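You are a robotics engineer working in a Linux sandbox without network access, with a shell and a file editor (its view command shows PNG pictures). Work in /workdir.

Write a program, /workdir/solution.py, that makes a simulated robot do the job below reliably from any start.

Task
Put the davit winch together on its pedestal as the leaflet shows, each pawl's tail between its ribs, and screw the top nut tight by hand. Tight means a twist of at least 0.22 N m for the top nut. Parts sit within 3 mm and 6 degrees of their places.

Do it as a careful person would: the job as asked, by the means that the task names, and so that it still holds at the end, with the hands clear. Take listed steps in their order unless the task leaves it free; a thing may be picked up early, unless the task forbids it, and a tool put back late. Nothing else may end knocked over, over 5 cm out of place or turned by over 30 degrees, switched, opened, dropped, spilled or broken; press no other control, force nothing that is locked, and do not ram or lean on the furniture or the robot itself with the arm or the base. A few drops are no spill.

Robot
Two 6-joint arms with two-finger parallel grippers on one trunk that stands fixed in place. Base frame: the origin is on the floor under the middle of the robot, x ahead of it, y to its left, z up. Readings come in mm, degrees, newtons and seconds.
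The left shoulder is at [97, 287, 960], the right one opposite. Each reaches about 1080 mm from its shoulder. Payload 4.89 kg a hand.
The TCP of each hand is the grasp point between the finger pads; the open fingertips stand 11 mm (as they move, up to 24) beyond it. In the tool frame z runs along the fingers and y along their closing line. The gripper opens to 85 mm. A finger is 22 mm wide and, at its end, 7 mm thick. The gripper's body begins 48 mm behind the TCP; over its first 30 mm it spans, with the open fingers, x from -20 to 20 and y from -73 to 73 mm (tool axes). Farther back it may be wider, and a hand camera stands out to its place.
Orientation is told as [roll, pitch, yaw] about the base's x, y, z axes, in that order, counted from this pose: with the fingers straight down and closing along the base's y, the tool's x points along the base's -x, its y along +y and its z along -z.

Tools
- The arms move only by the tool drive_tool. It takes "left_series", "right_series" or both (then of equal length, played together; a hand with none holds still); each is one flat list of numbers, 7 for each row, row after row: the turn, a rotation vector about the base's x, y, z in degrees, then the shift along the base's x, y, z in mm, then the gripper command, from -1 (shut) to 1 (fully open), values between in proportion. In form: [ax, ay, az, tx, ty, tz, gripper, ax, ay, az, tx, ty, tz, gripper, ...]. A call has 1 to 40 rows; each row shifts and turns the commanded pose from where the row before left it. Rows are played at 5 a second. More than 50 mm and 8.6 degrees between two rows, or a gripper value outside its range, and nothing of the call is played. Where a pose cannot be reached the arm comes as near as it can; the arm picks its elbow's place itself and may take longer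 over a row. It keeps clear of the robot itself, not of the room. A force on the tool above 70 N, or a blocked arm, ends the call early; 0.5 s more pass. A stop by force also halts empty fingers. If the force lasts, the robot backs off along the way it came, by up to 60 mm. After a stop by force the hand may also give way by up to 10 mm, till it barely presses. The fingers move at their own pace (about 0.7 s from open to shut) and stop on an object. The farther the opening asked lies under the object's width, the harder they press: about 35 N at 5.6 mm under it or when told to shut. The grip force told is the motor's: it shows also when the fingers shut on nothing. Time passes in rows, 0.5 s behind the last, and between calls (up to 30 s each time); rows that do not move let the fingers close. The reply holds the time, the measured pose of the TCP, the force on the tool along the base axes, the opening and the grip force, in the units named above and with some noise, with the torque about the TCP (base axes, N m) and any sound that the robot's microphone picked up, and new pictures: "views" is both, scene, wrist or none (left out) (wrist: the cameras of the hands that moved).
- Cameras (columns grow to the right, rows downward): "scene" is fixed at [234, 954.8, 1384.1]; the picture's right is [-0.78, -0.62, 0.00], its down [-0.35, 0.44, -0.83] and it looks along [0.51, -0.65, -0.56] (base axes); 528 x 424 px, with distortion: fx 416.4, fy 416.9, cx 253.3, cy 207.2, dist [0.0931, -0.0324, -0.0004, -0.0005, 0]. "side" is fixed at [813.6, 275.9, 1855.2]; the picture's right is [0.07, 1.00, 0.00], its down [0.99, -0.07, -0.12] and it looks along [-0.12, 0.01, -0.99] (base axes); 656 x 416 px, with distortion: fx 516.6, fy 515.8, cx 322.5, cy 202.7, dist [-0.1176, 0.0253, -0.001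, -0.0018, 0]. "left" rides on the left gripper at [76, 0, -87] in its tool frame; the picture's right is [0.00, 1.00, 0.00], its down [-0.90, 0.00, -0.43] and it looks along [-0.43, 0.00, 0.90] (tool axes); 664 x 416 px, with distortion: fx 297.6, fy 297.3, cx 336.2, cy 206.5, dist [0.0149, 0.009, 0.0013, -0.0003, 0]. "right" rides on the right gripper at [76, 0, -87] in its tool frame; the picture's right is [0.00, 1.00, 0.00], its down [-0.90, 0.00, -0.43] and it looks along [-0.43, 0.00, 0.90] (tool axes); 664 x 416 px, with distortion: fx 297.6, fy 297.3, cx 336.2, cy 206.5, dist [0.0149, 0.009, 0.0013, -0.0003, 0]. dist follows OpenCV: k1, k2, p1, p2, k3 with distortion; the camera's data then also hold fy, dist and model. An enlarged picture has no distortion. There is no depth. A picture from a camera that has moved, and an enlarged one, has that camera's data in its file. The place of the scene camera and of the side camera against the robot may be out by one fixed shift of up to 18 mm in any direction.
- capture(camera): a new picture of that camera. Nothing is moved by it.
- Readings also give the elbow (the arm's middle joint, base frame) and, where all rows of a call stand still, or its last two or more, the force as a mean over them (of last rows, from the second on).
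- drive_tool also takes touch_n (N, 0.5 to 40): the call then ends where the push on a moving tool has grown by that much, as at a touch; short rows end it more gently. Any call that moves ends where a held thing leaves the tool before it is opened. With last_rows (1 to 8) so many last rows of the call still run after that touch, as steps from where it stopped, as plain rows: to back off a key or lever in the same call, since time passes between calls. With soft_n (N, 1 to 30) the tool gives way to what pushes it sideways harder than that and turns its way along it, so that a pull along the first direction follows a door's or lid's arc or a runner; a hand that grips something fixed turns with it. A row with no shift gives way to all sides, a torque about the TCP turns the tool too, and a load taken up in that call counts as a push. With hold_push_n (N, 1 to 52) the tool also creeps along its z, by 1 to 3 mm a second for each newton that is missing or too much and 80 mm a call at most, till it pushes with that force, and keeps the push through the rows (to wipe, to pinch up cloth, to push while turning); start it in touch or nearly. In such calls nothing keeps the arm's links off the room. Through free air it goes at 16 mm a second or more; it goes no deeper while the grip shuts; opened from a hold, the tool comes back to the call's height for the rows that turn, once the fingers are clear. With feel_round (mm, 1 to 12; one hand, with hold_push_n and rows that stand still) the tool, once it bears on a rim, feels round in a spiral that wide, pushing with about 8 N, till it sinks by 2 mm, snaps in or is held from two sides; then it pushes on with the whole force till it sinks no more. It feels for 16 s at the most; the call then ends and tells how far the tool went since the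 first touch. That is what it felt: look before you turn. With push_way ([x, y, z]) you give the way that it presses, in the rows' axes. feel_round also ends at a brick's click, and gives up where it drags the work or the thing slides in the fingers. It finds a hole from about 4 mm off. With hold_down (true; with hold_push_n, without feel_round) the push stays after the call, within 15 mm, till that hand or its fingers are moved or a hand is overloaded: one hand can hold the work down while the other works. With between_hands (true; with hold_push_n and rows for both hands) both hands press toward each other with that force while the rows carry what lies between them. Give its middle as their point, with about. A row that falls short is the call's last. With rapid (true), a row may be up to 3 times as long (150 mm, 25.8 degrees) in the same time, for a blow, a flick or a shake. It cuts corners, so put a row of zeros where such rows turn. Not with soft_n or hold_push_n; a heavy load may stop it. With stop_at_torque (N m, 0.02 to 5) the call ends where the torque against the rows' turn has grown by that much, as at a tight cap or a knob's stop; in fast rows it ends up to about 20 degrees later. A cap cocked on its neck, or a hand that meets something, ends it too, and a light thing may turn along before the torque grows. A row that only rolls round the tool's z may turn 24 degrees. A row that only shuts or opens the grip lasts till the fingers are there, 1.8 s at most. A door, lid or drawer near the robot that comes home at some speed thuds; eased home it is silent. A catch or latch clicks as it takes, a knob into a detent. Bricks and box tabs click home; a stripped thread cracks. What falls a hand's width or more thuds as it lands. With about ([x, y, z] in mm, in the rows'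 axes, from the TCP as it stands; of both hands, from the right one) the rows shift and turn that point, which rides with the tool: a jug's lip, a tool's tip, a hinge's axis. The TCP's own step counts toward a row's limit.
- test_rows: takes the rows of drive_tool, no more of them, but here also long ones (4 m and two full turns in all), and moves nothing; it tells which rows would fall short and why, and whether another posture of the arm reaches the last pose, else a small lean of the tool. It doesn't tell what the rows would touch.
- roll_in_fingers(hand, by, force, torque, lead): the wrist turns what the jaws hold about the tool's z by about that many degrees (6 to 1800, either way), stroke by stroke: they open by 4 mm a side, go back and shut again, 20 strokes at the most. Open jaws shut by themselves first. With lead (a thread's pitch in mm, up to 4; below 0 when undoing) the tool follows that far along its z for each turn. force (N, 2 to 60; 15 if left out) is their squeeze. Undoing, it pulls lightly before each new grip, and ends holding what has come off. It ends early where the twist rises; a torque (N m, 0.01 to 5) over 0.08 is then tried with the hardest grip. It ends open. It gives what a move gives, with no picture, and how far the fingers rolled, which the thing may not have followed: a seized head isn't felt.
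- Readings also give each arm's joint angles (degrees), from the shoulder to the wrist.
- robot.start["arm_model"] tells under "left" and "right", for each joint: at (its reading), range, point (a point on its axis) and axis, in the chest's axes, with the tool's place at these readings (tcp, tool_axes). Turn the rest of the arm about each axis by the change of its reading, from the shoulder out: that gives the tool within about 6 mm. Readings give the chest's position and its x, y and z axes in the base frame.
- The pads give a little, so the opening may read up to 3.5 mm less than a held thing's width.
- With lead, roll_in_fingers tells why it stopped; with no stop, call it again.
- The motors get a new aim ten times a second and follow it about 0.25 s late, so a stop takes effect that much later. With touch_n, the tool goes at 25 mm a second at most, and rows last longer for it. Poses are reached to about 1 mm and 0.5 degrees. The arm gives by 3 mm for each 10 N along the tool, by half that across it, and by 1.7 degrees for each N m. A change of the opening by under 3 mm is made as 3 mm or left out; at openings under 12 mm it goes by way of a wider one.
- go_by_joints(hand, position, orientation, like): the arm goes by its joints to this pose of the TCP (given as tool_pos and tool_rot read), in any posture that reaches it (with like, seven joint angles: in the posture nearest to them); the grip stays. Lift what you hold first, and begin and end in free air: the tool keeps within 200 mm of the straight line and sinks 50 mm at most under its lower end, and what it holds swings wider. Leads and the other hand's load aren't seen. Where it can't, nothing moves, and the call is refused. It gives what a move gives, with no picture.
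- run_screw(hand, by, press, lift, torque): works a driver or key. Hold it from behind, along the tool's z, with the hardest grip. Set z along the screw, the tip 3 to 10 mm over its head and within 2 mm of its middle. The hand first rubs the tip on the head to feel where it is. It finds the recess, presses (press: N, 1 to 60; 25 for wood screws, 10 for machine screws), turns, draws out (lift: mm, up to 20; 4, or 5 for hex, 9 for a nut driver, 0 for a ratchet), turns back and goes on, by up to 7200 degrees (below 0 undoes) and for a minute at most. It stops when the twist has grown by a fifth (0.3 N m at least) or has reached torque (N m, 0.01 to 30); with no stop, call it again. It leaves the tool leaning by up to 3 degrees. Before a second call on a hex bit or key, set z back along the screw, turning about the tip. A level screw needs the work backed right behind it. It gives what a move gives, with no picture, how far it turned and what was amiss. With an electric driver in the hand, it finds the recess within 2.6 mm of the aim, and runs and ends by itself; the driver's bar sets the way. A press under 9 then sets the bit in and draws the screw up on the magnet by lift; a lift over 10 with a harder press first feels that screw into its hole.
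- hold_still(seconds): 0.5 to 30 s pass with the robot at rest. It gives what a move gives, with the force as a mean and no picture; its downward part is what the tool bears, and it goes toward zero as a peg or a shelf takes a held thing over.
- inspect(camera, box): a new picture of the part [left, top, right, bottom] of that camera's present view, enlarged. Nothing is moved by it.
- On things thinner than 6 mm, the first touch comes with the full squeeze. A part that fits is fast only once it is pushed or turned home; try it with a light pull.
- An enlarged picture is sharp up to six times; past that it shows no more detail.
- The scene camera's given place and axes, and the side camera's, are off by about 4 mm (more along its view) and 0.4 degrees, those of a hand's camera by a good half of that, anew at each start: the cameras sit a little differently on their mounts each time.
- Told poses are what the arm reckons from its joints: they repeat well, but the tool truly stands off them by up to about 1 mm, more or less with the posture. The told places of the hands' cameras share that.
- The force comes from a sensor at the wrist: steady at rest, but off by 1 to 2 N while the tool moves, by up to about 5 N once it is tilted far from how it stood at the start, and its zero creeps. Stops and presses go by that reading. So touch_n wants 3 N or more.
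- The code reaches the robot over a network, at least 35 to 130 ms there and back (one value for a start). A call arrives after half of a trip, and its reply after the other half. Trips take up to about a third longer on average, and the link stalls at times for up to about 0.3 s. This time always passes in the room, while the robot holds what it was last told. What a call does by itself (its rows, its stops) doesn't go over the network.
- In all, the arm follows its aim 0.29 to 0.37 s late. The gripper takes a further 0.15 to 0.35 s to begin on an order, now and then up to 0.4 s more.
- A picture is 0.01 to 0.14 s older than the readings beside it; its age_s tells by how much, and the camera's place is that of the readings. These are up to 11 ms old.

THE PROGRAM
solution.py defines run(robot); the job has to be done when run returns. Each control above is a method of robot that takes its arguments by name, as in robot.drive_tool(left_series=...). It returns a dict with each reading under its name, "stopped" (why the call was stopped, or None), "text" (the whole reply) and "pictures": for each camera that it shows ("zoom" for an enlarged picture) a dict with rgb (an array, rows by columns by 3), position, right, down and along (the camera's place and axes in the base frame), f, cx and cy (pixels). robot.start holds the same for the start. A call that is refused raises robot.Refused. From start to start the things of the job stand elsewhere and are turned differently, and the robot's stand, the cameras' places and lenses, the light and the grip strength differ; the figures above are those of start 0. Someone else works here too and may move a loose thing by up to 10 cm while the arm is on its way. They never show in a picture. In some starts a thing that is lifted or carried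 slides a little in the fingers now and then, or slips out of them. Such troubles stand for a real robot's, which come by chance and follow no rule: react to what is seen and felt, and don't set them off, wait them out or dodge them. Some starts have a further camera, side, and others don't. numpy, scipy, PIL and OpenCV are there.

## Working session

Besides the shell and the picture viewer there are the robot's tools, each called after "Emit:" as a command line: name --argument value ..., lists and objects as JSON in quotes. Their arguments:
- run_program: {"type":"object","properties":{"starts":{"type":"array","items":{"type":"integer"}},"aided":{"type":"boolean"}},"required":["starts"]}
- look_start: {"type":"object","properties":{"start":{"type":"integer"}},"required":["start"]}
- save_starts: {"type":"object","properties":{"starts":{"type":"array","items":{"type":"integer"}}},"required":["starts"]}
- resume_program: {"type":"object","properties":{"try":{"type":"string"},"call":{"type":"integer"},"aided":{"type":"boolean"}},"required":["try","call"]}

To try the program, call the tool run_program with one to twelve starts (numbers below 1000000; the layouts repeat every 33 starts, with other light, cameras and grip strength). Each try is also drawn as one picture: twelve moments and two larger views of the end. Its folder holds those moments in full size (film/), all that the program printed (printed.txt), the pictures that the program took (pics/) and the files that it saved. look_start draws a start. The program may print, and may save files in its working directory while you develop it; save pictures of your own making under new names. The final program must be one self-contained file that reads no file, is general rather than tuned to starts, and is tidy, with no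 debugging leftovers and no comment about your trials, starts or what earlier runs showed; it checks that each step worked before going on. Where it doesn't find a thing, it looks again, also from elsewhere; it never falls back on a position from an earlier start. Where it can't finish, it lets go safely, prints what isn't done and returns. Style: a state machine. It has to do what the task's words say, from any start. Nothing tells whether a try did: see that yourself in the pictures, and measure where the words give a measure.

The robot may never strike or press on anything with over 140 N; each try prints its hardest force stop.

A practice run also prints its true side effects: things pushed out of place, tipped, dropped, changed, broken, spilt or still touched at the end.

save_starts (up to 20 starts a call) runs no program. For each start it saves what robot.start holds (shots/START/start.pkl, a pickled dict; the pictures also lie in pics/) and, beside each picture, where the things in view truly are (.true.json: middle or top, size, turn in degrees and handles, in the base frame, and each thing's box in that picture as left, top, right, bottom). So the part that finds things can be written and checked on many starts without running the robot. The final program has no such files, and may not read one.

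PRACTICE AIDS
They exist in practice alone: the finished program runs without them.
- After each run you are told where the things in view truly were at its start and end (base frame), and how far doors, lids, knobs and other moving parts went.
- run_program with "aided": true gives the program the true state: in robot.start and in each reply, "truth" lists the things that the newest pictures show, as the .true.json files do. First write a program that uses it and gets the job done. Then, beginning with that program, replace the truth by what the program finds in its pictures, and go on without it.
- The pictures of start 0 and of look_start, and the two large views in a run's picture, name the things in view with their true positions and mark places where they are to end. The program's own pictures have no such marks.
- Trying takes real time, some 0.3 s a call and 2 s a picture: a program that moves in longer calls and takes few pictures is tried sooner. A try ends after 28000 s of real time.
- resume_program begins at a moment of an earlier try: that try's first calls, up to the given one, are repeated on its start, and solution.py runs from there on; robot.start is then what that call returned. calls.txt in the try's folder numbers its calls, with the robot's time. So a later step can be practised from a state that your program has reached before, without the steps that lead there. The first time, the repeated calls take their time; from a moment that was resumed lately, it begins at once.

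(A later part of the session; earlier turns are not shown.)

Emit:
run_program --starts '[0,1,2,3,4,5]'

```text
start 0: the program ran to its end; ended at 607 s after 344 calls; force stops 0; side effects: winch gear1 is still touched; picture: runs/017_start0/film.png
truly, at the start (base frame, mm): winch pedestal middle [761.0, 248.0, 794.0], turned -90.0 degrees; gear bush middle [660.0, 105.0, 742.0], turned -90.0 degrees; winch gear middle [720.0, 105.0, 740.0], turned -90.0 degrees; winch pawl middle [660.0, -7.0, 740.0], turned -90.0 degrees; roller bearing middle [795.0, 100.0, 744.0], turned -90.0 degrees; thrust washer middle [873.0, 100.0, 743.0], turned -90.0 degrees; gear bush middle [660.0, 55.0, 742.0], turned -90.0 degrees; winch gear middle [720.0, 40.0, 740.0], turned -90.0 degrees; winch pawl middle [660.0, -77.0, 740.0], turned -90.0 degrees; roller bearing middle [795.0, 25.0, 744.0], turned -90.0 degrees; thrust washer middle [873.0, 20.0, 743.0], turned -90.0 degrees; bearing spacer middle [725.0, -27.0, 742.0], turned -90.0 degrees; winch drum middle [926.0, 610.0, 777.0], turned 120.0 degrees; lower jaw middle [855.0, 430.0, 745.0], turned -90.0 degrees; stripper ring middle [662.0, 450.0, 740.0], turned -163.0 degrees; upper jaw middle [735.0, 578.0, 744.0], turned -118.0 degrees
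truly, at the end (base frame, mm): winch pedestal middle [761.0, 248.0, 794.0], turned -90.0 degrees; gear bush middle [762.0, 213.0, 755.0], turned 94.0 degrees; winch gear middle [761.0, 282.0, 754.0], turned 90.0 degrees; winch pawl middle [690.0, -47.0, 740.0], turned -88.0 degrees; roller bearing middle [795.0, 100.0, 744.0], turned -90.0 degrees; thrust washer middle [873.0, 100.0, 743.0], turned -90.0 degrees; gear bush middle [761.0, 282.0, 755.0], turned 68.0 degrees; winch gear middle [762.0, 282.0, 767.0], turned -38.0 degrees; winch pawl middle [660.0, -77.0, 740.0], turned -90.0 degrees; roller bearing middle [795.0, 25.0, 744.0], turned -90.0 degrees; thrust washer middle [873.0, 20.0, 743.0], turned -90.0 degrees; bearing spacer middle [725.0, -27.0, 742.0], turned -90.0 degrees; winch drum middle [926.0, 610.0, 777.0], turned 120.0 degrees; lower jaw middle [855.0, 430.0, 745.0], turned -90.0 degrees; stripper ring middle [662.0, 450.0, 740.0], turned -163.0 degrees; upper jaw middle [735.0, 578.0, 744.0], turned -118.0 degrees
VERIFY: the gear doesn't sit in its place
INSERT: the gear didn't go home
INSERT: the gear didn't go home
INSERT: the gear didn't go home
INSERT: the gear didn't go home
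INSERT: the gear didn't go home
INSERT: the gear didn't go home
real time 1030 cpu 35

start 1: the program ran to its end; ended at 698 s after 417 calls; force stops 0; side effects: winch gear1 is still touched; picture: runs/017_start1/film.png
truly, at the start (base frame, mm): winch pedestal middle [748.0, 137.0, 794.0], turned -92.0 degrees; gear bush middle [660.0, 5.0, 742.0], turned -90.0 degrees; winch gear middle [720.0, 5.0, 740.0], turned -90.0 degrees; winch pawl middle [660.0, -107.0, 740.0], turned -90.0 degrees; roller bearing middle [795.0, 0.0, 744.0], turned -90.0 degrees; thrust washer middle [873.0, 0.0, 743.0], turned -90.0 degrees; gear bush middle [660.0, -45.0, 742.0], turned -90.0 degrees; winch gear middle [720.0, -60.0, 740.0], turned -90.0 degrees; winch pawl middle [660.0, -177.0, 740.0], turned -90.0 degrees; roller bearing middle [795.0, -75.0, 744.0], turned -90.0 degrees; thrust washer middle [873.0, -80.0, 743.0], turned -90.0 degrees; bearing spacer middle [725.0, -127.0, 742.0], turned -90.0 degrees; winch drum middle [910.0, 489.0, 779.0], turned -14.0 degrees; lower jaw middle [855.0, 330.0, 745.0], turned -90.0 degrees; stripper ring middle [639.0, 352.0, 739.0], turned -66.0 degrees; upper jaw middle [674.0, 473.0, 743.0], turned -121.0 degrees
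truly, at the end (base frame, mm): winch pedestal middle [748.0, 137.0, 794.0], turned -92.0 degrees; gear bush middle [747.0, 103.0, 755.0], turned -93.0 degrees; winch gear middle [750.0, 172.0, 754.0], turned 85.0 degrees; winch pawl middle [660.0, -107.0, 740.0], turned -90.0 degrees; roller bearing middle [795.0, 0.0, 744.0], turned -90.0 degrees; thrust washer middle [873.0, 0.0, 743.0], turned -90.0 degrees; gear bush middle [750.0, 171.0, 755.0], turned 64.0 degrees; winch gear middle [750.0, 171.0, 767.0], turned -51.0 degrees; winch pawl middle [660.0, -177.0, 740.0], turned -90.0 degrees; roller bearing middle [795.0, -75.0, 744.0], turned -90.0 degrees; thrust washer middle [873.0, -80.0, 743.0], turned -90.0 degrees; bearing spacer middle [725.0, -127.0, 742.0], turned -90.0 degrees; winch drum middle [910.0, 489.0, 779.0], turned -14.0 degrees; lower jaw middle [855.0, 330.0, 745.0], turned -90.0 degrees; stripper ring middle [639.0, 352.0, 739.0], turned -66.0 degrees; upper jaw middle [674.0, 473.0, 743.0], turned -121.0 degrees
VERIFY: the gear doesn't sit in its place
INSERT: the gear didn't go home
INSERT: the gear didn't go home
INSERT: the gear didn't go home
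INSERT: the gear didn't go home
INSERT: the gear didn't go home
INSERT: the gear didn't go home
real time 1236 cpu 35

start 2: the program ran to its end; ended at 646 s after 374 calls; force stops 0; side effects: winch gear0 is still touched; picture: runs/017_start2/film.png
truly, at the start (base frame, mm): winch pedestal middle [795.0, 203.0, 794.0], turned -82.0 degrees; gear bush middle [710.0, 55.0, 742.0], turned -90.0 degrees; winch gear middle [770.0, 55.0, 740.0], turned -90.0 degrees; winch pawl middle [710.0, -57.0, 740.0], turned -90.0 degrees; roller bearing middle [845.0, 50.0, 744.0], turned -90.0 degrees; thrust washer middle [923.0, 50.0, 743.0], turned -90.0 degrees; gear bush middle [716.0, 84.0, 742.0], turned -123.0 degrees; winch gear middle [676.0, -2.0, 739.0], turned -113.0 degrees; winch pawl middle [692.0, -118.0, 740.0], turned -4.0 degrees; roller bearing middle [845.0, -25.0, 744.0], turned -90.0 degrees; thrust washer middle [923.0, -30.0, 743.0], turned -90.0 degrees; bearing spacer middle [775.0, -77.0, 742.0], turned -90.0 degrees; winch drum middle [933.0, 556.0, 779.0], turned -36.0 degrees; lower jaw middle [905.0, 380.0, 745.0], turned -90.0 degrees; stripper ring middle [679.0, 422.0, 736.0], turned 12.0 degrees; upper jaw middle [754.0, 544.0, 744.0], turned 138.0 degrees
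truly, at the end (base frame, mm): winch pedestal middle [795.0, 203.0, 794.0], turned -82.0 degrees; gear bush middle [800.0, 170.0, 755.0], turned 118.0 degrees; winch gear middle [791.0, 238.0, 767.0], turned -66.0 degrees; winch pawl middle [710.0, -57.0, 740.0], turned -90.0 degrees; roller bearing middle [845.0, 50.0, 744.0], turned -90.0 degrees; thrust washer middle [923.0, 50.0, 743.0], turned -90.0 degrees; gear bush middle [790.0, 238.0, 755.0], turned -103.0 degrees; winch gear middle [790.0, 238.0, 753.0], turned -25.0 degrees; winch pawl middle [692.0, -118.0, 740.0], turned -4.0 degrees; roller bearing middle [845.0, -25.0, 744.0], turned -90.0 degrees; thrust washer middle [923.0, -30.0, 743.0], turned -90.0 degrees; bearing spacer middle [775.0, -77.0, 742.0], turned -90.0 degrees; winch drum middle [933.0, 556.0, 779.0], turned -36.0 degrees; lower jaw middle [905.0, 380.0, 745.0], turned -90.0 degrees; stripper ring middle [679.0, 422.0, 736.0], turned 12.0 degrees; upper jaw middle [754.0, 544.0, 744.0], turned 138.0 degrees
VERIFY: the gear doesn't sit in its place
INSERT: the gear didn't go home
INSERT: the gear didn't go home
INSERT: the gear didn't go home
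INSERT: the gear didn't go home
INSERT: the gear didn't go home
INSERT: the gear didn't go home
real time 1149 cpu 36

start 3: the program ran to its end; ended at 671 s after 377 calls; force stops 0; side effects: winch gear1 is still touched; picture: runs/017_start3/film.png
truly, at the start (base frame, mm): winch pedestal middle [800.0, 51.0, 794.0], turned -95.0 degrees; gear bush middle [660.0, -95.0, 742.0], turned -90.0 degrees; winch gear middle [720.0, -95.0, 740.0], turned -90.0 degrees; winch pawl middle [644.0, -190.0, 740.0], turned 82.0 degrees; roller bearing middle [795.0, -100.0, 744.0], turned -90.0 degrees; thrust washer middle [873.0, -100.0, 743.0], turned -90.0 degrees; gear bush middle [644.0, -125.0, 742.0], turned -35.0 degrees; winch gear middle [720.0, -160.0, 740.0], turned -90.0 degrees; winch pawl middle [660.0, -277.0, 740.0], turned -90.0 degrees; roller bearing middle [678.0, -376.0, 735.0], turned 24.0 degrees; thrust washer middle [873.0, -180.0, 743.0], turned -90.0 degrees; bearing spacer middle [725.0, -227.0, 742.0], turned -90.0 degrees; winch drum middle [842.0, 367.0, 780.0], turned -90.0 degrees; lower jaw middle [855.0, 230.0, 745.0], turned -90.0 degrees; stripper ring middle [670.0, 248.0, 740.0], turned 1.0 degrees; upper jaw middle [695.0, 383.0, 744.0], turned -90.0 degrees
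truly, at the end (base frame, mm): winch pedestal middle [800.0, 51.0, 794.0], turned -95.0 degrees; gear bush middle [802.0, 85.0, 755.0], turned 106.0 degrees; winch gear middle [803.0, 85.0, 754.0], turned -69.0 degrees; winch pawl middle [644.0, -190.0, 740.0], turned 82.0 degrees; roller bearing middle [795.0, -100.0, 744.0], turned -90.0 degrees; thrust washer middle [873.0, -100.0, 743.0], turned -90.0 degrees; gear bush middle [796.0, 17.0, 755.0], turned -60.0 degrees; winch gear middle [802.0, 85.0, 767.0], turned -69.0 degrees; winch pawl middle [660.0, -277.0, 740.0], turned -90.0 degrees; roller bearing middle [678.0, -376.0, 735.0], turned 24.0 degrees; thrust washer middle [873.0, -180.0, 743.0], turned -90.0 degrees; bearing spacer middle [725.0, -227.0, 742.0], turned -90.0 degrees; winch drum middle [842.0, 367.0, 780.0], turned -90.0 degrees; lower jaw middle [855.0, 230.0, 745.0], turned -90.0 degrees; stripper ring middle [670.0, 248.0, 740.0], turned 1.0 degrees; upper jaw middle [695.0, 383.0, 744.0], turned -90.0 degrees
ALIGN: the right arm was stopped: stopped in row 9 (right hand): the held thing left the tool; the commanded pose is now the measured one
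VERIFY: the gear doesn't sit in its place
INSERT: the gear didn't go home
INSERT: the gear didn't go home
INSERT: the gear didn't go home
INSERT: the gear didn't go home
INSERT: the gear didn't go home
INSERT: the gear didn't go home
real time 1155 cpu 42

start 4: the program ran to its end; ended at 681 s after 403 calls; force stops 0; side effects: winch gear1 is still touched; picture: runs/017_start4/film.png
truly, at the start (base frame, mm): winch pedestal middle [809.0, -7.0, 794.0], turned -92.0 degrees; gear bush middle [708.0, -150.0, 742.0], turned -88.0 degrees; winch gear middle [768.0, -148.0, 740.0], turned -88.0 degrees; winch pawl middle [711.0, -262.0, 740.0], turned -88.0 degrees; roller bearing middle [843.0, -151.0, 744.0], turned -88.0 degrees; thrust washer middle [921.0, -149.0, 743.0], turned -88.0 degrees; gear bush middle [709.0, -200.0, 742.0], turned -88.0 degrees; winch gear middle [770.0, -213.0, 740.0], turned -88.0 degrees; winch pawl middle [713.0, -332.0, 740.0], turned -88.0 degrees; roller bearing middle [767.0, -427.0, 735.0], turned 75.0 degrees; thrust washer middle [923.0, -229.0, 743.0], turned -88.0 degrees; bearing spacer middle [776.0, -280.0, 742.0], turned -88.0 degrees; winch drum middle [945.0, 350.0, 779.0], turned 131.0 degrees; lower jaw middle [905.0, 180.0, 745.0], turned -90.0 degrees; stripper ring middle [684.0, 192.0, 738.0], turned -71.0 degrees; upper jaw middle [745.0, 333.0, 744.0], turned -90.0 degrees
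truly, at the end (base frame, mm): winch pedestal middle [809.0, -7.0, 794.0], turned -92.0 degrees; gear bush middle [811.0, 27.0, 755.0], turned 137.0 degrees; winch gear middle [810.0, 26.0, 753.0], turned -86.0 degrees; winch pawl middle [711.0, -262.0, 740.0], turned -88.0 degrees; roller bearing middle [843.0, -151.0, 744.0], turned -88.0 degrees; thrust washer middle [921.0, -149.0, 743.0], turned -88.0 degrees; gear bush middle [808.0, -42.0, 755.0], turned -170.0 degrees; winch gear middle [811.0, 26.0, 767.0], turned -105.0 degrees; winch pawl middle [713.0, -332.0, 740.0], turned -88.0 degrees; roller bearing middle [767.0, -427.0, 735.0], turned 75.0 degrees; thrust washer middle [923.0, -229.0, 743.0], turned -88.0 degrees; bearing spacer middle [776.0, -280.0, 742.0], turned -88.0 degrees; winch drum middle [945.0, 350.0, 779.0], turned 131.0 degrees; lower jaw middle [905.0, 180.0, 745.0], turned -90.0 degrees; stripper ring middle [684.0, 192.0, 738.0], turned -71.0 degrees; upper jaw middle [745.0, 333.0, 744.0], turned -90.0 degrees
VERIFY: the gear doesn't sit in its place
INSERT: the gear didn't go home
INSERT: the gear didn't go home
INSERT: the gear didn't go home
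INSERT: the gear didn't go home
INSERT: the gear didn't go home
INSERT: the gear didn't go home
real time 1165 cpu 34

start 5: the program ran to its end; ended at 313 s after 148 calls; force stops 0; side effects: winch gear1 is still touched; picture: runs/017_start5/film.png
truly, at the start (base frame, mm): winch pedestal middle [778.0, -143.0, 794.0], turned -87.0 degrees; gear bush middle [659.0, -267.0, 742.0], turned 81.0 degrees; winch gear middle [720.0, -295.0, 740.0], turned -90.0 degrees; winch pawl middle [660.0, -407.0, 740.0], turned -90.0 degrees; roller bearing middle [795.0, -300.0, 744.0], turned -90.0 degrees; thrust washer middle [873.0, -300.0, 743.0], turned -90.0 degrees; gear bush middle [660.0, -345.0, 742.0], turned -90.0 degrees; winch gear middle [720.0, -360.0, 740.0], turned -90.0 degrees; winch pawl middle [660.0, -477.0, 740.0], turned -90.0 degrees; roller bearing middle [795.0, -375.0, 744.0], turned -90.0 degrees; thrust washer middle [873.0, -380.0, 743.0], turned -90.0 degrees; bearing spacer middle [725.0, -427.0, 742.0], turned -90.0 degrees; winch drum middle [859.0, 213.0, 780.0], turned 38.0 degrees; lower jaw middle [851.0, 62.0, 745.0], turned -164.0 degrees; stripper ring middle [622.0, -18.0, 733.0], turned 29.0 degrees; upper jaw middle [700.0, 132.0, 744.0], turned -130.0 degrees
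truly, at the end (base frame, mm): winch pedestal middle [778.0, -143.0, 794.0], turned -87.0 degrees; gear bush middle [790.0, -85.0, 768.0], turned 81.0 degrees; winch gear middle [720.0, -295.0, 740.0], turned -90.0 degrees; winch pawl middle [660.0, -407.0, 740.0], turned -90.0 degrees; roller bearing middle [795.0, -300.0, 744.0], turned -90.0 degrees; thrust washer middle [873.0, -300.0, 743.0], turned -90.0 degrees; gear bush middle [780.0, -177.0, 755.0], turned 81.0 degrees; winch gear middle [790.0, -84.0, 779.0], turned 116.0 degrees; winch pawl middle [660.0, -477.0, 740.0], turned -90.0 degrees; roller bearing middle [795.0, -375.0, 744.0], turned -90.0 degrees; thrust washer middle [873.0, -380.0, 743.0], turned -90.0 degrees; bearing spacer middle [725.0, -427.0, 742.0], turned -90.0 degrees; winch drum middle [859.0, 213.0, 780.0], turned 38.0 degrees; lower jaw middle [851.0, 62.0, 745.0], turned -164.0 degrees; stripper ring middle [622.0, -18.0, 733.0], turned 29.0 degrees; upper jaw middle [700.0, 132.0, 744.0], turned -130.0 degrees
INSERT: the gear didn't go home
ALIGN: the pedestal isn't where it was
ALIGN: the pedestal isn't where it was
ALIGN: the pedestal isn't where it was
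ALIGN: the pedestal isn't where it was
ALIGN: the pedestal isn't where it was
ALIGN: the pedestal isn't where it was
real time 529 cpu 28
```

```bash
cd /workdir; for s in 0 1 2 3 4; do echo == $s; awk '/ALIGN gear/{f=1} f{print} /RECOVER gear/{if(f)exit}' runs/017_start$s/trace.txt | cut -c1-200; done; echo == 5;  awk '/ALIGN gear/{f=1} f{print} /RECOVER gear/{if(f)exit}' runs/017_start5/trace.txt | cut -c1-200; grep -A14 'left the tool' runs/017_start3/trace.txt | cut -c1-220
```

```text
== 0
[83] t209 ALIGN gear
      held 0.61 [ 0.49 -0.47 -0.52  0.27  0.03  0.15] [0.04 0.05 0.23 0.21 0.23 3.  ]
      pedestal 0.78 [ 0.03  0.23  1.02 -0.08 -0.15  0.02]
      guide 0.87 [ 0.06  0.01  0.21 -0.13 -0.27 -0.  ]
      seat [-0.17  0.53  0.97 -0.   -0.    0.02]
[86] t218 INSERT gear
      short [-0.04 -0.29 18.7 ] [-0.14 -0.59  0.7   0.13 -0.05  0.  ] (0.20 0.10 0.10) stopped in row 14 (l
[89] t224 RELEASE gear
[91] t228 VERIFY gear
      pedestal 0.76 [-0.15  0.04  0.47 -0.16  0.03 -0.14]
      sits 0.32 [-0.67  0.44 -8.24 -0.06  0.62  4.03]
!! VERIFY: the gear doesn't sit in its place
[93] t230 RECOVER gear
== 1
[85] t212 ALIGN gear
      held 0.85 [ 0.55  0.02 -0.52  0.19 -0.26  0.07] [0.04 0.07 0.18 0.19 0.21 3.  ]
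      pedestal 0.88 [-0.04 -0.32  0.92 -0.09 -0.08 -0.09]
      guide 0.95 [ 0.04 -0.03  0.15 -0.06 -0.08 -0.  ]
      seat [ 0.3  -0.02  0.87 -0.   -0.   -0.09]
[88] t220 INSERT gear
      short [-0.03 -0.28 18.96] [-0.13  0.52  1.16 -0.06  0.17 -0.04] (0.40 -0.10 0.60) stopped in row 14 (l
[99] t236 RELEASE gear
[101] t240 VERIFY gear
      pedestal 0.85 [-0.09 -0.1   0.65 -0.18 -0.03 -0.06]
      sits 0.28 [ 0.06  0.62 -2.57 -9.26 -1.65  2.04]
!! VERIFY: the gear doesn't sit in its place
[103] t243 RECOVER gear
== 2
[84] t211 ALIGN gear
      held 0.86 [ 0.79  0.31 -0.71 -0.05 -0.36 -0.03] [0.04 0.07 0.17 0.18 0.21 3.  ]
      pedestal 0.76 [-0.19  0.33  2.03 -0.06 -0.09 -0.13]
      guide 0.97 [-0.02  0.05  0.11  0.12  0.05  0.  ]
      seat [-0.22  0.56  1.98 -0.    0.   -0.13]
[87] t218 INSERT gear
      short [ 0.15 -0.11 16.62] [-0.25 -0.31  0.12  0.2   0.22  0.09] (1.20 -1.20 0.10) None
[93] t228 RELEASE gear
[95] t231 VERIFY gear
      pedestal 0.79 [-0.14 -0.23  0.42 -0.08 -0.08 -0.02]
      sits 0.30 [-0.11  0.75 -9.96  1.07  0.09 -4.66]
!! VERIFY: the gear doesn't sit in its place
[97] t234 RECOVER gear
== 3
[101] t255 ALIGN gear
      held 0.86 [ 0.63  0.57 -0.99 -0.04 -0.66 -0.02] [0.04 0.07 0.18 0.19 0.22 3.  ]
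      pedestal 0.76 [-0.07  0.07  2.07 -0.02 -0.18  0.14]
      guide 0.90 [-0.01 -0.04  0.13 -0.31 -0.05 -0.  ]
      seat [-0.41  0.25  2.07 -0.    0.    0.14]
[104] t260 INSERT gear
      short [-0.25  0.12 18.8 ] [ 0.25  0.12 -0.   -0.03 -0.09  0.01] (-0.10 0.30 0.30) stopped in row 14 (l
[109] t269 RELEASE gear
[111] t272 VERIFY gear
      pedestal 0.77 [-0.36  0.41  0.68 -0.12 -0.04 -0.07]
      sits 0.38 [ 0.14  0.61 -9.15 -5.29 -0.26  1.94]
!! VERIFY: the gear doesn't sit in its place
[113] t275 RECOVER gear
== 4
[88] t234 ALIGN gear
      held 0.77 [ 0.72 -0.34 -0.76  0.1  -0.53  0.03] [0.04 0.08 0.19 0.23 0.24 3.  ]
      pedestal 0.77 [ 0.68 -0.83  2.74 -0.01 -0.14 -0.04]
      guide 0.87 [ 0.06 -0.02  0.23 -0.19 -0.33 -0.  ]
      seat [ 0.56 -0.49  2.74  0.   -0.   -0.04]
[91] t239 INSERT gear
      short [-0.04 -0.1  17.09] [ 0.06 -0.5  -0.01 -0.14  0.16 -0.01] (1.50 -0.30 -0.30) None
[94] t245 RELEASE gear
[96] t248 VERIFY gear
      pedestal 0.78 [ 0.32 -0.54  2.03  0.02  0.02 -0.04]
      sits 0.32 [-0.07  0.89 -7.48 -1.35 -0.34  6.73]
!! VERIFY: the gear doesn't sit in its place
[98] t251 RECOVER gear
== 5
[86] t221 ALIGN gear
      held 0.82 [ 0.9  -0.08 -0.98  0.06 -0.19  0.02] [0.04 0.08 0.2  0.2  0.22 3.  ]
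      pedestal 0.85 [ 0.07  0.35  1.46  0.02 -0.04  0.02]
      guide 0.94 [ 0.03 -0.02  0.17 -0.1  -0.07 -0.  ]
      seat [ 0.35  0.61  1.46  0.   -0.    0.02]
[89] t231 INSERT gear
      short [ 0.28  0.31 19.6 ] [ 0.28  0.51 14.4  -0.38  0.11 -0.  ] (0.20 0.50 0.50) stopped in row 8 (ri
      short [ 0.38  0.01 17.8 ] [ 0.38  0.11 14.6  -0.38  0.11 -0.  ] (0.10 0.10 -0.10) stopped in row 7 (ri
      short [ 0.68  0.31 17.7 ] [ 0.58  0.11 14.4  -0.38  0.11 -0.  ] (-0.20 0.30 -0.50) stopped in row 7 (ri
      short [ 0.08  0.61 17.5 ] [ 0.08  0.71 14.4  -0.38  0.11 -0.  ] (-0.40 0.00 0.20) stopped in row 7 (ri
      short [-0.32  0.51 17.4 ] [-0.02  0.61 14.4  -0.38  0.11 -0.  ] (-0.10 0.10 0.70) stopped in row 7 (ri
      short [-0.52 -0.19 17.1 ] [-0.42 -0.09 13.8  -0.38  0.2  -0.04] (0.20 0.50 -0.50) stopped in row 8 (ri
      short [ 0.48 -0.09 16.4 ] [ 0.48 -0.19 13.5  -0.38  0.2  -0.04] (-0.10 0.00 -0.10) stopped in row 7 (ri
!! INSERT: the gear didn't go home
[130] t291 RECOVER gear
!! ALIGN: the right arm was stopped: stopped in row 9 (right hand): the held thing left the tool; the commanded pose is now the measured one
[68] t176 RECOVER bush
[69] t177 SEARCH bush
      ((0.93 bush [ -93. -160.    9.] 0) (0.68 bush [-38.  16.  17.] 96) (0.60 bush [-43. -36.  16.] 90) (0.60 bush [-43. -36.  16.] 90))
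[71] t180 CHOOSE bush
[71] t180 INSPECT bush
      ((0.75 [ 0.88 -0.72  0.17] 0.09) (0.75 [ 0.88 -0.73  0.18] 0.09) (0.75 [ 0.87 -0.72  0.15] 0.09))
[73] t186 APPROACH bush
      right lean 20.00 cost 1.03 drop 0.00
      ((0.75 0.88 2.08) (0.75 0.88 2.08) (0.75 0.88 2.09) (0.75 0.88 2.07) (0.75 0.88 2.08) (0.75 0.88 2.07) (0.57 0.34 1.16) (0.46 0.29 2.27))
      at [ -93.19 -160.3     8.36] tilt 0.08
[76] t194 GRASP bush
      left lean 20.00 cost 1.31 drop 0.00
      miss [ 0.25 -0.07 -0.26 -0.27 -0.09  0.36] (-0.30 -0.20 1.70) None
      width 13.70 28.90 (-0.10 -0.30 1.80)
```

```bash
cd /workdir; ls; wc -l src/*.py
```

```text
__pycache__
build.sh
lib.py
pics
runs
shots
solution.py
src
start0
tools
v
  217 src/a_geometry.py
  231 src/b_parts.py
  248 src/c_vision.py
  211 src/d_robot.py
  272 src/e_site.py
  184 src/f_plan.py
  342 src/g_job.py
  118 src/zz_dev.py
 1823 total
```

```bash
cd /workdir; cat src/a_geometry.py src/b_parts.py
```

```text
"""Put the davit winch together on its pedestal and screw the top nut tight.

The parts are found by matching their edges in the hand cameras' pictures. For each one a
hand, a grip and a lean are planned against a height map of the bench. The held part and the
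pedestal are then measured in one picture, the part is lowered by touch, and a last picture
checks its seat. Lengths are in mm, angles in degrees, forces in newtons.
"""

import itertools
import math
from collections import Counter
from dataclasses import dataclass, field
from enum import Enum, auto
from functools import cached_property, lru_cache, reduce

import cv2
import numpy as np
from numpy.lib.stride_tricks import sliding_window_view
from scipy.optimize import least_squares
from scipy.spatial.transform import Rotation

# ------------------------------------------------------------------------------ geometry

UP = np.array([0.0, 0.0, 1.0])
FINGERS_DOWN = np.diag([-1.0, 1.0, -1.0])


def turn(vector):
    """The rotation matrix (or matrices) of a rotation vector in degrees."""
    return Rotation.from_rotvec(np.asarray(vector, float), degrees=True).as_matrix()


def turn_vector(matrix):
    return Rotation.from_matrix(matrix).as_rotvec(degrees=True)


def about_z(angle):
    return turn(np.multiply.outer(angle, UP))


def about_y(angle):
    return turn(np.multiply.outer(angle, [0.0, 1.0, 0.0]))


def unit(v):
    v = np.asarray(v, float)
    return v / (np.linalg.norm(v, axis=-1, keepdims=True) + 1e-12)


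def wrap(angle):
    return (angle + 180.0) % 360.0 - 180.0


def angle_between(directions, other):
    return np.degrees(np.arccos(np.clip(directions @ other, -1, 1)))


def shortest_turn(a, b):
    """The rotation vector that takes direction a to direction b."""
    axis = np.cross(a, b)
    return unit(axis) * math.degrees(math.atan2(np.linalg.norm(axis), np.dot(a, b)))


class Pose:
    """A rigid placement: the turn R, then the shift t."""

    def __init__(self, t=(0.0, 0.0, 0.0), R=None):
        self.t = np.array(t, float)
        self.R = np.eye(3) if R is None else np.array(R, float)

    def __matmul__(self, other):
        if isinstance(other, Pose):
            return Pose(self.R @ other.t + self.t, self.R @ other.R)
        return np.asarray(other, float) @ self.R.T + self.t

    def inverse(self):
        return Pose(-self.R.T @ self.t, self.R.T)

    def shifted(self, by):
        return Pose(self.t + by, self.R)

    def raised(self, by):
        return self.shifted(UP * by)

    def turned(self, vector, about=None):
        """Turned about the outer frame's axes, round a point (its own origin if none)."""
        R, about = turn(vector), self.t if about is None else about
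        return Pose(R @ (self.t - about) + about, R @ self.R)

    def nudged(self, step):
        return self.turned(step[3:]).shifted(step[:3])

    def minus(self, other):
        """The nudge that takes the other pose to this one."""
        return np.r_[self.t - other.t, turn_vector(self.R @ other.R.T)]

    def levelled(self):
        return self.turned(shortest_turn(self.R[:, 2], UP))

    @property
    def yaw(self):
        R = self.levelled().R
        return math.degrees(math.atan2(R[1, 0], R[0, 0]))

    @property
    def tilt(self):
        return float(np.linalg.norm(shortest_turn(self.R[:, 2], UP)))


def placed(x, y, z, yaw=0.0):
    return Pose((x, y, z), about_z(yaw))


def spread(shift, angle, axes=None):
    """A pose covariance from standard deviations along and about the given axes."""
    axes = np.kron(np.eye(2), np.eye(3) if axes is None else axes)
    sigma = np.r_[np.broadcast_to(shift, 3), np.broadcast_to(angle, 3)]
    return axes @ np.diag(sigma ** 2.0) @ axes.T


class Shape:
    """A body as a camera sees it: sharp edges, round flanks, and solids that hide things.

    Each row of edge data holds a point, its tangent and the share of that edge that is
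    really there: the circle through a gear's tips is an edge only along the teeth.
    """

    def __init__(self, spacing=1.5):
        self.spacing = spacing
        self.sharp = np.zeros((0, 7))
        self.flanks, self.tubes, self.boxes = [], [], []

    def _add(self, points, tangents, share=1.0):
        self.sharp = np.vstack([self.sharp, np.c_[points, tangents, np.full(len(points), share)]])
        return self

    def circle(self, radius, z, at=(0, 0), arc=(0, 360), share=1.0):
        span = math.radians(arc[1] - arc[0])
        n = max(int(span * radius / self.spacing), int(span * 3))
        a = math.radians(arc[0]) + span * (np.arange(n) + 0.5) / n
        c, s = np.cos(a), np.sin(a)
        return self._add(np.c_[at[0] + radius * c, at[1] + radius * s, np.full(n, z)],
                         np.c_[-s, c, np.zeros(n)], share)

    def line(self, *corners):
        for a, b in zip(np.array(corners, float), np.array(corners[1:], float)):
            n = max(1, round(np.linalg.norm(b - a) / self.spacing))
            self._add(a + np.outer((np.arange(n) + 0.5) / n, b - a), np.tile(unit(b - a), (n, 1)))
        return self

    def rectangle(self, x0, x1, y0, y1, z):
        return self.line((x0, y0, z), (x1, y0, z), (x1, y1, z), (x0, y1, z), (x0, y0, z))

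    def flank(self, radius, z0, z1, at=(0, 0)):
        self.flanks.append((*at, radius, z0, z1, self.spacing))
        return self

    def tube(self, inner, outer, z0, z1, at=(0, 0)):
        self.tubes.append((*at, inner, outer, z0, z1))
        return self

    def box(self, low, high):
        self.boxes.append((np.minimum(low, high), np.maximum(low, high)))
        return self

    def corners(self):
        """For each solid, points whose hull it fills."""
        return ([np.vstack([hoop(outer, z, 36) + (x, y, 0) for z in ends]) for x, y, _, outer, *ends in self.tubes]
                + [np.array(list(itertools.product(*zip(low, high))), float) for low, high in self.boxes])

    def edges(self, eye):
        """The data of all edges, with the flanks' outlines as seen from the eye."""
        rows = [self.sharp]
        for x, y, radius, z0, z1, spacing in self.flanks:
            away = math.hypot(eye[0] - x, eye[1] - y)
            n = int((z1 - z0) * away / math.hypot(away, eye[2] - z1) / spacing) if away > radius else 0
            for side in (1, -1) if n else ():
                a = math.atan2(eye[1] - y, eye[0] - x) + side * math.acos(radius / away)
                row = np.tile([x + radius * math.cos(a), y + radius * math.sin(a), 0, *UP, 1], (n, 1))
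                row[:, 2] = z0 + (z1 - z0) * (np.arange(n) + 0.5) / n
                rows.append(row)
        return np.vstack(rows)

    def hides(self, points, eye, grow):
        """Which points the solids, grown by a margin, hide from the eye."""
        hidden = np.zeros(len(points), bool)
        (px, py, pz), ray = points.T, (eye - points).T
        ray[np.abs(ray) < 1e-9] = 1e-9
        if self.tubes:
            x, y, inner, outer, z0, z1 = np.array(self.tubes).T[..., None]
            lo, hi = np.clip(np.sort([(z0 - grow - pz) / ray[2], (z1 + grow - pz) / ray[2]], axis=0), 0, 1)
            nearest = np.clip(((x - px) * ray[0] + (y - py) * ray[1]) / (ray[0] ** 2 + ray[1] ** 2), lo, hi)
            r = [np.hypot(px - x + s * ray[0], py - y + s * ray[1]) for s in (nearest, lo, hi)]
            walled = (np.maximum(r[1], r[2]) > inner - grow) | (inner == 0)
            hidden |= ((hi > lo) & (r[0] < outer + grow) & walled).any(0)
        if self.boxes:
            enter, leave = 0.0, 1.0
            for (low, high), start, step in zip(np.array(self.boxes).T[..., None], points.T, ray):
                a, b = (low - grow - start) / step, (high + grow - start) / step
                enter, leave = np.maximum(enter, np.minimum(a, b)), np.minimum(leave, np.maximum(a, b))
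            hidden |= (enter < leave).any(0)
        return hidden


def in_sight(points, eye, bodies, grow=-0.3):
    """Which points the eye sees past some placed shapes."""
    clear = np.ones(len(points), bool)
    for shape, pose in bodies:
        back = pose.inverse()
        clear &= ~shape.hides(back @ points, back @ eye, grow)
    return clear


def hoop(radius, z=0.0, count=24):
    return about_z(np.arange(count) * 360 / count)[:, :, 0] * radius + z * UP


# ------------------------------------------------------------- the winch, as the leaflet has it

FLANGE, COLUMN_TOP, DRUM_SEAT = 22.0, 138.0, 23.0
GEAR_PINS = ((0.0, 34.1), (0.0, -34.1))
PAWL_PINS = ((-38.1, -8.0), (38.1, 8.0))
BOARD, RAIL = 9.0, 16.0


@dataclass(frozen=True, eq=False)
class Kind:
    """A sort of part. Its origin is on its axis, at the underside of what the fingers hold.

    One that isn't round is pinched only at the given yaws, and end to end if it has a length.
    """
    name: str
    shape: Shape
    radius: float
    bore: float
    height: float
    colour: str
    rests_at: float = BOARD
    grip_yaws: tuple = ()
    length: float = 0.0

    @property
    def width(self):
        return self.length or 2 * self.radius

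    @property
    def middle(self):
        return np.array([self.width / 2 - self.radius, 0.0, 0.0])

    @cached_property
    def centre(self):
        return (self.hull.min(0) + self.hull.max(0)) / 2

    @cached_property
    def size(self):
        return float(np.linalg.norm(self.hull - self.centre, axis=1).max())

    @property
    def reversible(self):
        """Whether it is the same upside down."""
        return self.hull[:, 2].min() == 0

    @property
    def rolls(self):
        """The turns about its x axis at which it can come to rest after a fall."""
        return (0, 90) if self.height > 10 else (0,) if self.reversible else (0, 180)

    @property
    def round(self):
        return not self.grip_yaws

    @property
    def body(self):
        return [(self.shape, Pose())]

    @cached_property
    def hull(self):
        return np.vstack(self.shape.corners())

    @cached_property
    def extent(self):
        return float(np.hypot(*self.hull.T[:2]).max())

    @property
    def footprint(self):
        return self.extent if self.round else self.radius

    @property
    def most_tilt(self):
        """How far it may be tipped by lying across a rail or a board's edge."""
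        return min(40.0, math.degrees(math.atan2(RAIL, self.extent)))


def bored(bore, outer, height, chamfer=0.8, spacing=1.5):
    shape = Shape(spacing).tube(bore, outer, 0, height).circle(bore + chamfer, height).circle(bore, chamfer)
    return shape.circle(bore, height - chamfer) if chamfer else shape


def ring(name, outer, bore, height, colour, rests_at=BOARD):
    shape = bored(bore, outer, height, spacing=outer / 12).circle(outer, height).circle(outer, 0)
    return Kind(name, shape.flank(outer, 0, height), outer, bore, height, colour, rests_at)


def toothed(name, tip, root, bore, height, chamfer, colour, rests_at=BOARD):
    shape = bored(bore, tip, height, chamfer, spacing=tip / 14)
    shape.circle(tip, height, share=0.3).circle(root, height, share=0.35).circle(tip, 0, share=0.3)
    return Kind(name, shape.flank(tip - 0.15, 0, height), tip, bore, height, colour, rests_at)


def pawl():
    shape = bored(3.45, 6.8, 13, spacing=0.7).flank(6.8, 0, 13).box((6, -1.9, 0), (20.9, 1.9, 13))
    for z in (0, 13):
        shape.circle(6.8, z, arc=(22, 338)).line((6.3, 2.5, z), (20.9, 1.7, z), (20.9, -1.7, z), (6.3, -2.5, z))
    for y in (1.7, -1.7):
        shape.line((20.9, y, 0), (20.9, y, 13))
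    return Kind("pawl", shape, 6.8, 3.45, 13, "steel", grip_yaws=(90, 270), length=27.7)


def feeder_arm():
    shape = Shape(2.0).tube(14.95, 28, 0, 6).box((27, -8.8, 0), (51, 8.8, 6)).box((10, -3.9, 0), (16, 3.9, 6))
    shape.box((45.5, -8.8, -16.5), (51, 8.8, 0)).flank(28, 0, 6)
    shape.circle(15.75, 6, arc=(16, 344)).circle(14.95, 5.2, arc=(16, 344)).circle(14.95, 0.8, arc=(16, 344))
    shape.circle(28, 6, arc=(19, 341)).circle(28, 0, arc=(19, 341))
    shape.line((26.6, 8.8, 6), (51, 8.8, 6), (51, -8.8, 6), (26.6, -8.8, 6))
    shape.line((14.5, 3.9, 6), (10, 3.9, 6), (10, -3.9, 6), (14.5, -3.9, 6))
    shape.line((51, 8.8, 6), (51, 8.8, -16.5), (51, -8.8, -16.5), (51, -8.8, 6))
    yaws = tuple(end + yaw for end in (0, 180) for yaw in range(-36, 37, 12))
    return Kind("feeder arm", shape, 28, 14.95, 6, "steel", rests_at=29, grip_yaws=yaws)


def shaft():
    shape = Shape(1.0).tube(0, 12.5, 0, 13).tube(0, 11.5, 0, 14).tube(0, 7.45, -50, 0)
    shape.circle(11.5, 14).circle(12.5, 13).circle(12.5, 0).flank(12.5, 0, 13).flank(7.45, -20, 0)
    return Kind("shaft", shape, 12.5, 0, 14, "steel", rests_at=59)


def drum():
    shape = Shape(3.0).tube(20.45, 25, -72, 20).tube(20.45, 29, -72, 0).tube(20.45, 56, -72, -49)
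    shape.tube(20.45, 50, -49, -44.5).tube(20.45, 41, -44.5, -40.5)
    shape.circle(24, 21).circle(25, 20).circle(20.45, 21).circle(29, 0)
    shape.circle(56, -72).circle(56, -49).circle(54, -46)
    shape.flank(25, 0, 20).flank(29, -35, 0).flank(56, -72, -49)
    return Kind("drum", shape, 25, 20.45, 21, "steel", rests_at=BOARD + 72)


def pedestal():
    shape = Shape(4.0).box((-85, -80, 0), (85, 80, 12.8)).rectangle(-85, 85, -80, 80, 12.8)
    shape.rectangle(-82.55, -69.4, -45.4, 45.4, 12.8).tube(0, 56, 12.8, 20.4).circle(56, 20.4)
    shape.tube(0, 16.4, 20, 41.7).flank(14.5, 44, 120).tube(7.95, 14.5, 41.7, 136.8).tube(9, 13, 136, COLUMN_TOP)
    shape.spacing = 1.5
    shape.circle(16.4, 41.7).circle(14.5, 120, arc=(150, 210))
    for radius, z in ((14.5, 136.8), (13, COLUMN_TOP), (9, COLUMN_TOP), (7.95, COLUMN_TOP - 1)):
        shape.circle(radius, z, arc=(-140, 140))
    for side in (1, -1):
        shape.line((-11.9, side * 8.3, 120), (-11.9, side * 8.3, 136))
    for pins, radius, top in ((GEAR_PINS, 4, 40.7), (PAWL_PINS, 3, 37.7)):
        for at in pins:
            shape.tube(0, radius, 20, top - 1, at).tube(0, radius - 1, 20, top, at)
            shape.circle(radius - 1, top, at).circle(radius, top - 1, at).flank(radius, 23, top - 2, at)
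    for side, rib in itertools.product((1, -1), (32.8, 43.4)):
        shape.box((side * (rib - 1.5), -side * 3.5, 20), (side * (rib + 1.5), -side * 15.5, 25))
    return shape


def bench():
    """The two boards with their rails and stands, about the middle of the mat."""
    shape = Shape(5.0)
    for y in (-250, 250):
        shape.box((-140, y - 130, 0), (140, y + 130, BOARD)).rectangle(-140, 140, y - 130, y + 130, BOARD)
    for x, y, gap, half in ((-74.5, 328, 33.5, 42), (-89.5, 222, 25.5, 31), (85.5, 175, 33.5, 42),
                            (103.5, -155, 19.3, 24), (103.5, -235, 19.3, 24)):
        for rail in (x - gap, x + gap):
            shape.box((rail - 2.2, y - half, 0), (rail + 2.2, y + half, RAIL))
    return shape.tube(0, 24, 0, 29, (95.5, -335)).tube(0, 11.5, 0, 37, (-29.5, -350))


def leaflet():
    """A generous wedge round the leaflet, which leans back behind the mat."""
    shape = Shape()
    for step in range(14):
        shape.box((155 + 8 * step, -235, 0), (400, 235, 20 * step + 20))
    return shape


BUSH = ring("bush", 7, 4.45, 16, "white")
SPACER = ring("spacer", 19, 14.95, 16, "white")
BEARING = ring("bearing", 20, 14.95, 20, "dark")
WASHER = ring("washer", 24, 14.95, 4, "red", RAIL)
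STRIPPER = ring("stripper ring", 31, 25.5, 5, "brass", RAIL)
UPPER_JAW = ring("upper jaw", 42, 25.5, 7, "blue", RAIL)
GEAR = toothed("gear", 15.4, 13.2, 7.45, 13, 0, "brass")
LOWER_JAW = toothed("lower jaw", 42, 40.5, 25.5, 8, 0, "dark", RAIL)
NUT = toothed("top nut", 26.1, 24.6, 15, 16, 0, "dark")
PAWL, FEEDER, SHAFT, DRUM = pawl(), feeder_arm(), shaft(), drum()
PEDESTAL, BENCH, LEAFLET = pedestal(), bench(), leaflet()


@dataclass(frozen=True, eq=False)
class Step:
    """A part's seat on the pedestal, and how far above it the part first meets what guides it.

    The guide is the pedestal itself, or else the seated part of the given kind.
    """
    kind: Kind
    seat: Pose
    travel: float
    guide: Kind = None
    thread: float = 0.0

    @property
    def play(self):
        """How well the part has to be centred: a gear has no chamfer to lead it in."""
        return 0.25 if self.kind is GEAR else 0.55

    @property
    def lift(self):
        """How high over its seat the part is brought in."""
        return max(self.travel + 20, COLUMN_TOP + 27 - self.seat.t[2])

    @property
    def mouth(self):
        """Points round the top of the guide, in the seat's frame."""
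        return hoop(self.kind.bore - 0.5 if self.kind.bore else 9.0, self.travel + self.kind.hull[:, 2].min() * self.kind.round)


def stacked(kind, z, meets, guide=None, yaw=0.0):
    return Step(kind, placed(0, 0, z, yaw), meets - z, guide)


STEPS = [
    *(Step(BUSH, placed(*at, FLANGE), 18.7) for at in GEAR_PINS),
    *(Step(GEAR, placed(*at, FLANGE), 16.0, BUSH) for at in GEAR_PINS),
    *(Step(PAWL, placed(*at, FLANGE, yaw), 15.7) for at, yaw in zip(PAWL_PINS, (90, -90))),
    stacked(WASHER, 42.2, COLUMN_TOP),
    stacked(BEARING, 46.2, COLUMN_TOP),
    stacked(SPACER, 66.2, COLUMN_TOP),
    stacked(BEARING, 82.2, COLUMN_TOP),
    stacked(DRUM, DRUM_SEAT + 72, COLUMN_TOP + 72),
    stacked(LOWER_JAW, 95, 116, DRUM),
    stacked(STRIPPER, 103, 116, DRUM),
    stacked(UPPER_JAW, 108, 116, DRUM),
    stacked(WASHER, 116, COLUMN_TOP),
    stacked(FEEDER, 120, COLUMN_TOP, yaw=180),
    stacked(SHAFT, COLUMN_TOP, COLUMN_TOP + 50),
    Step(NUT, placed(0, 0, 126), 26, thread=12),
]
```

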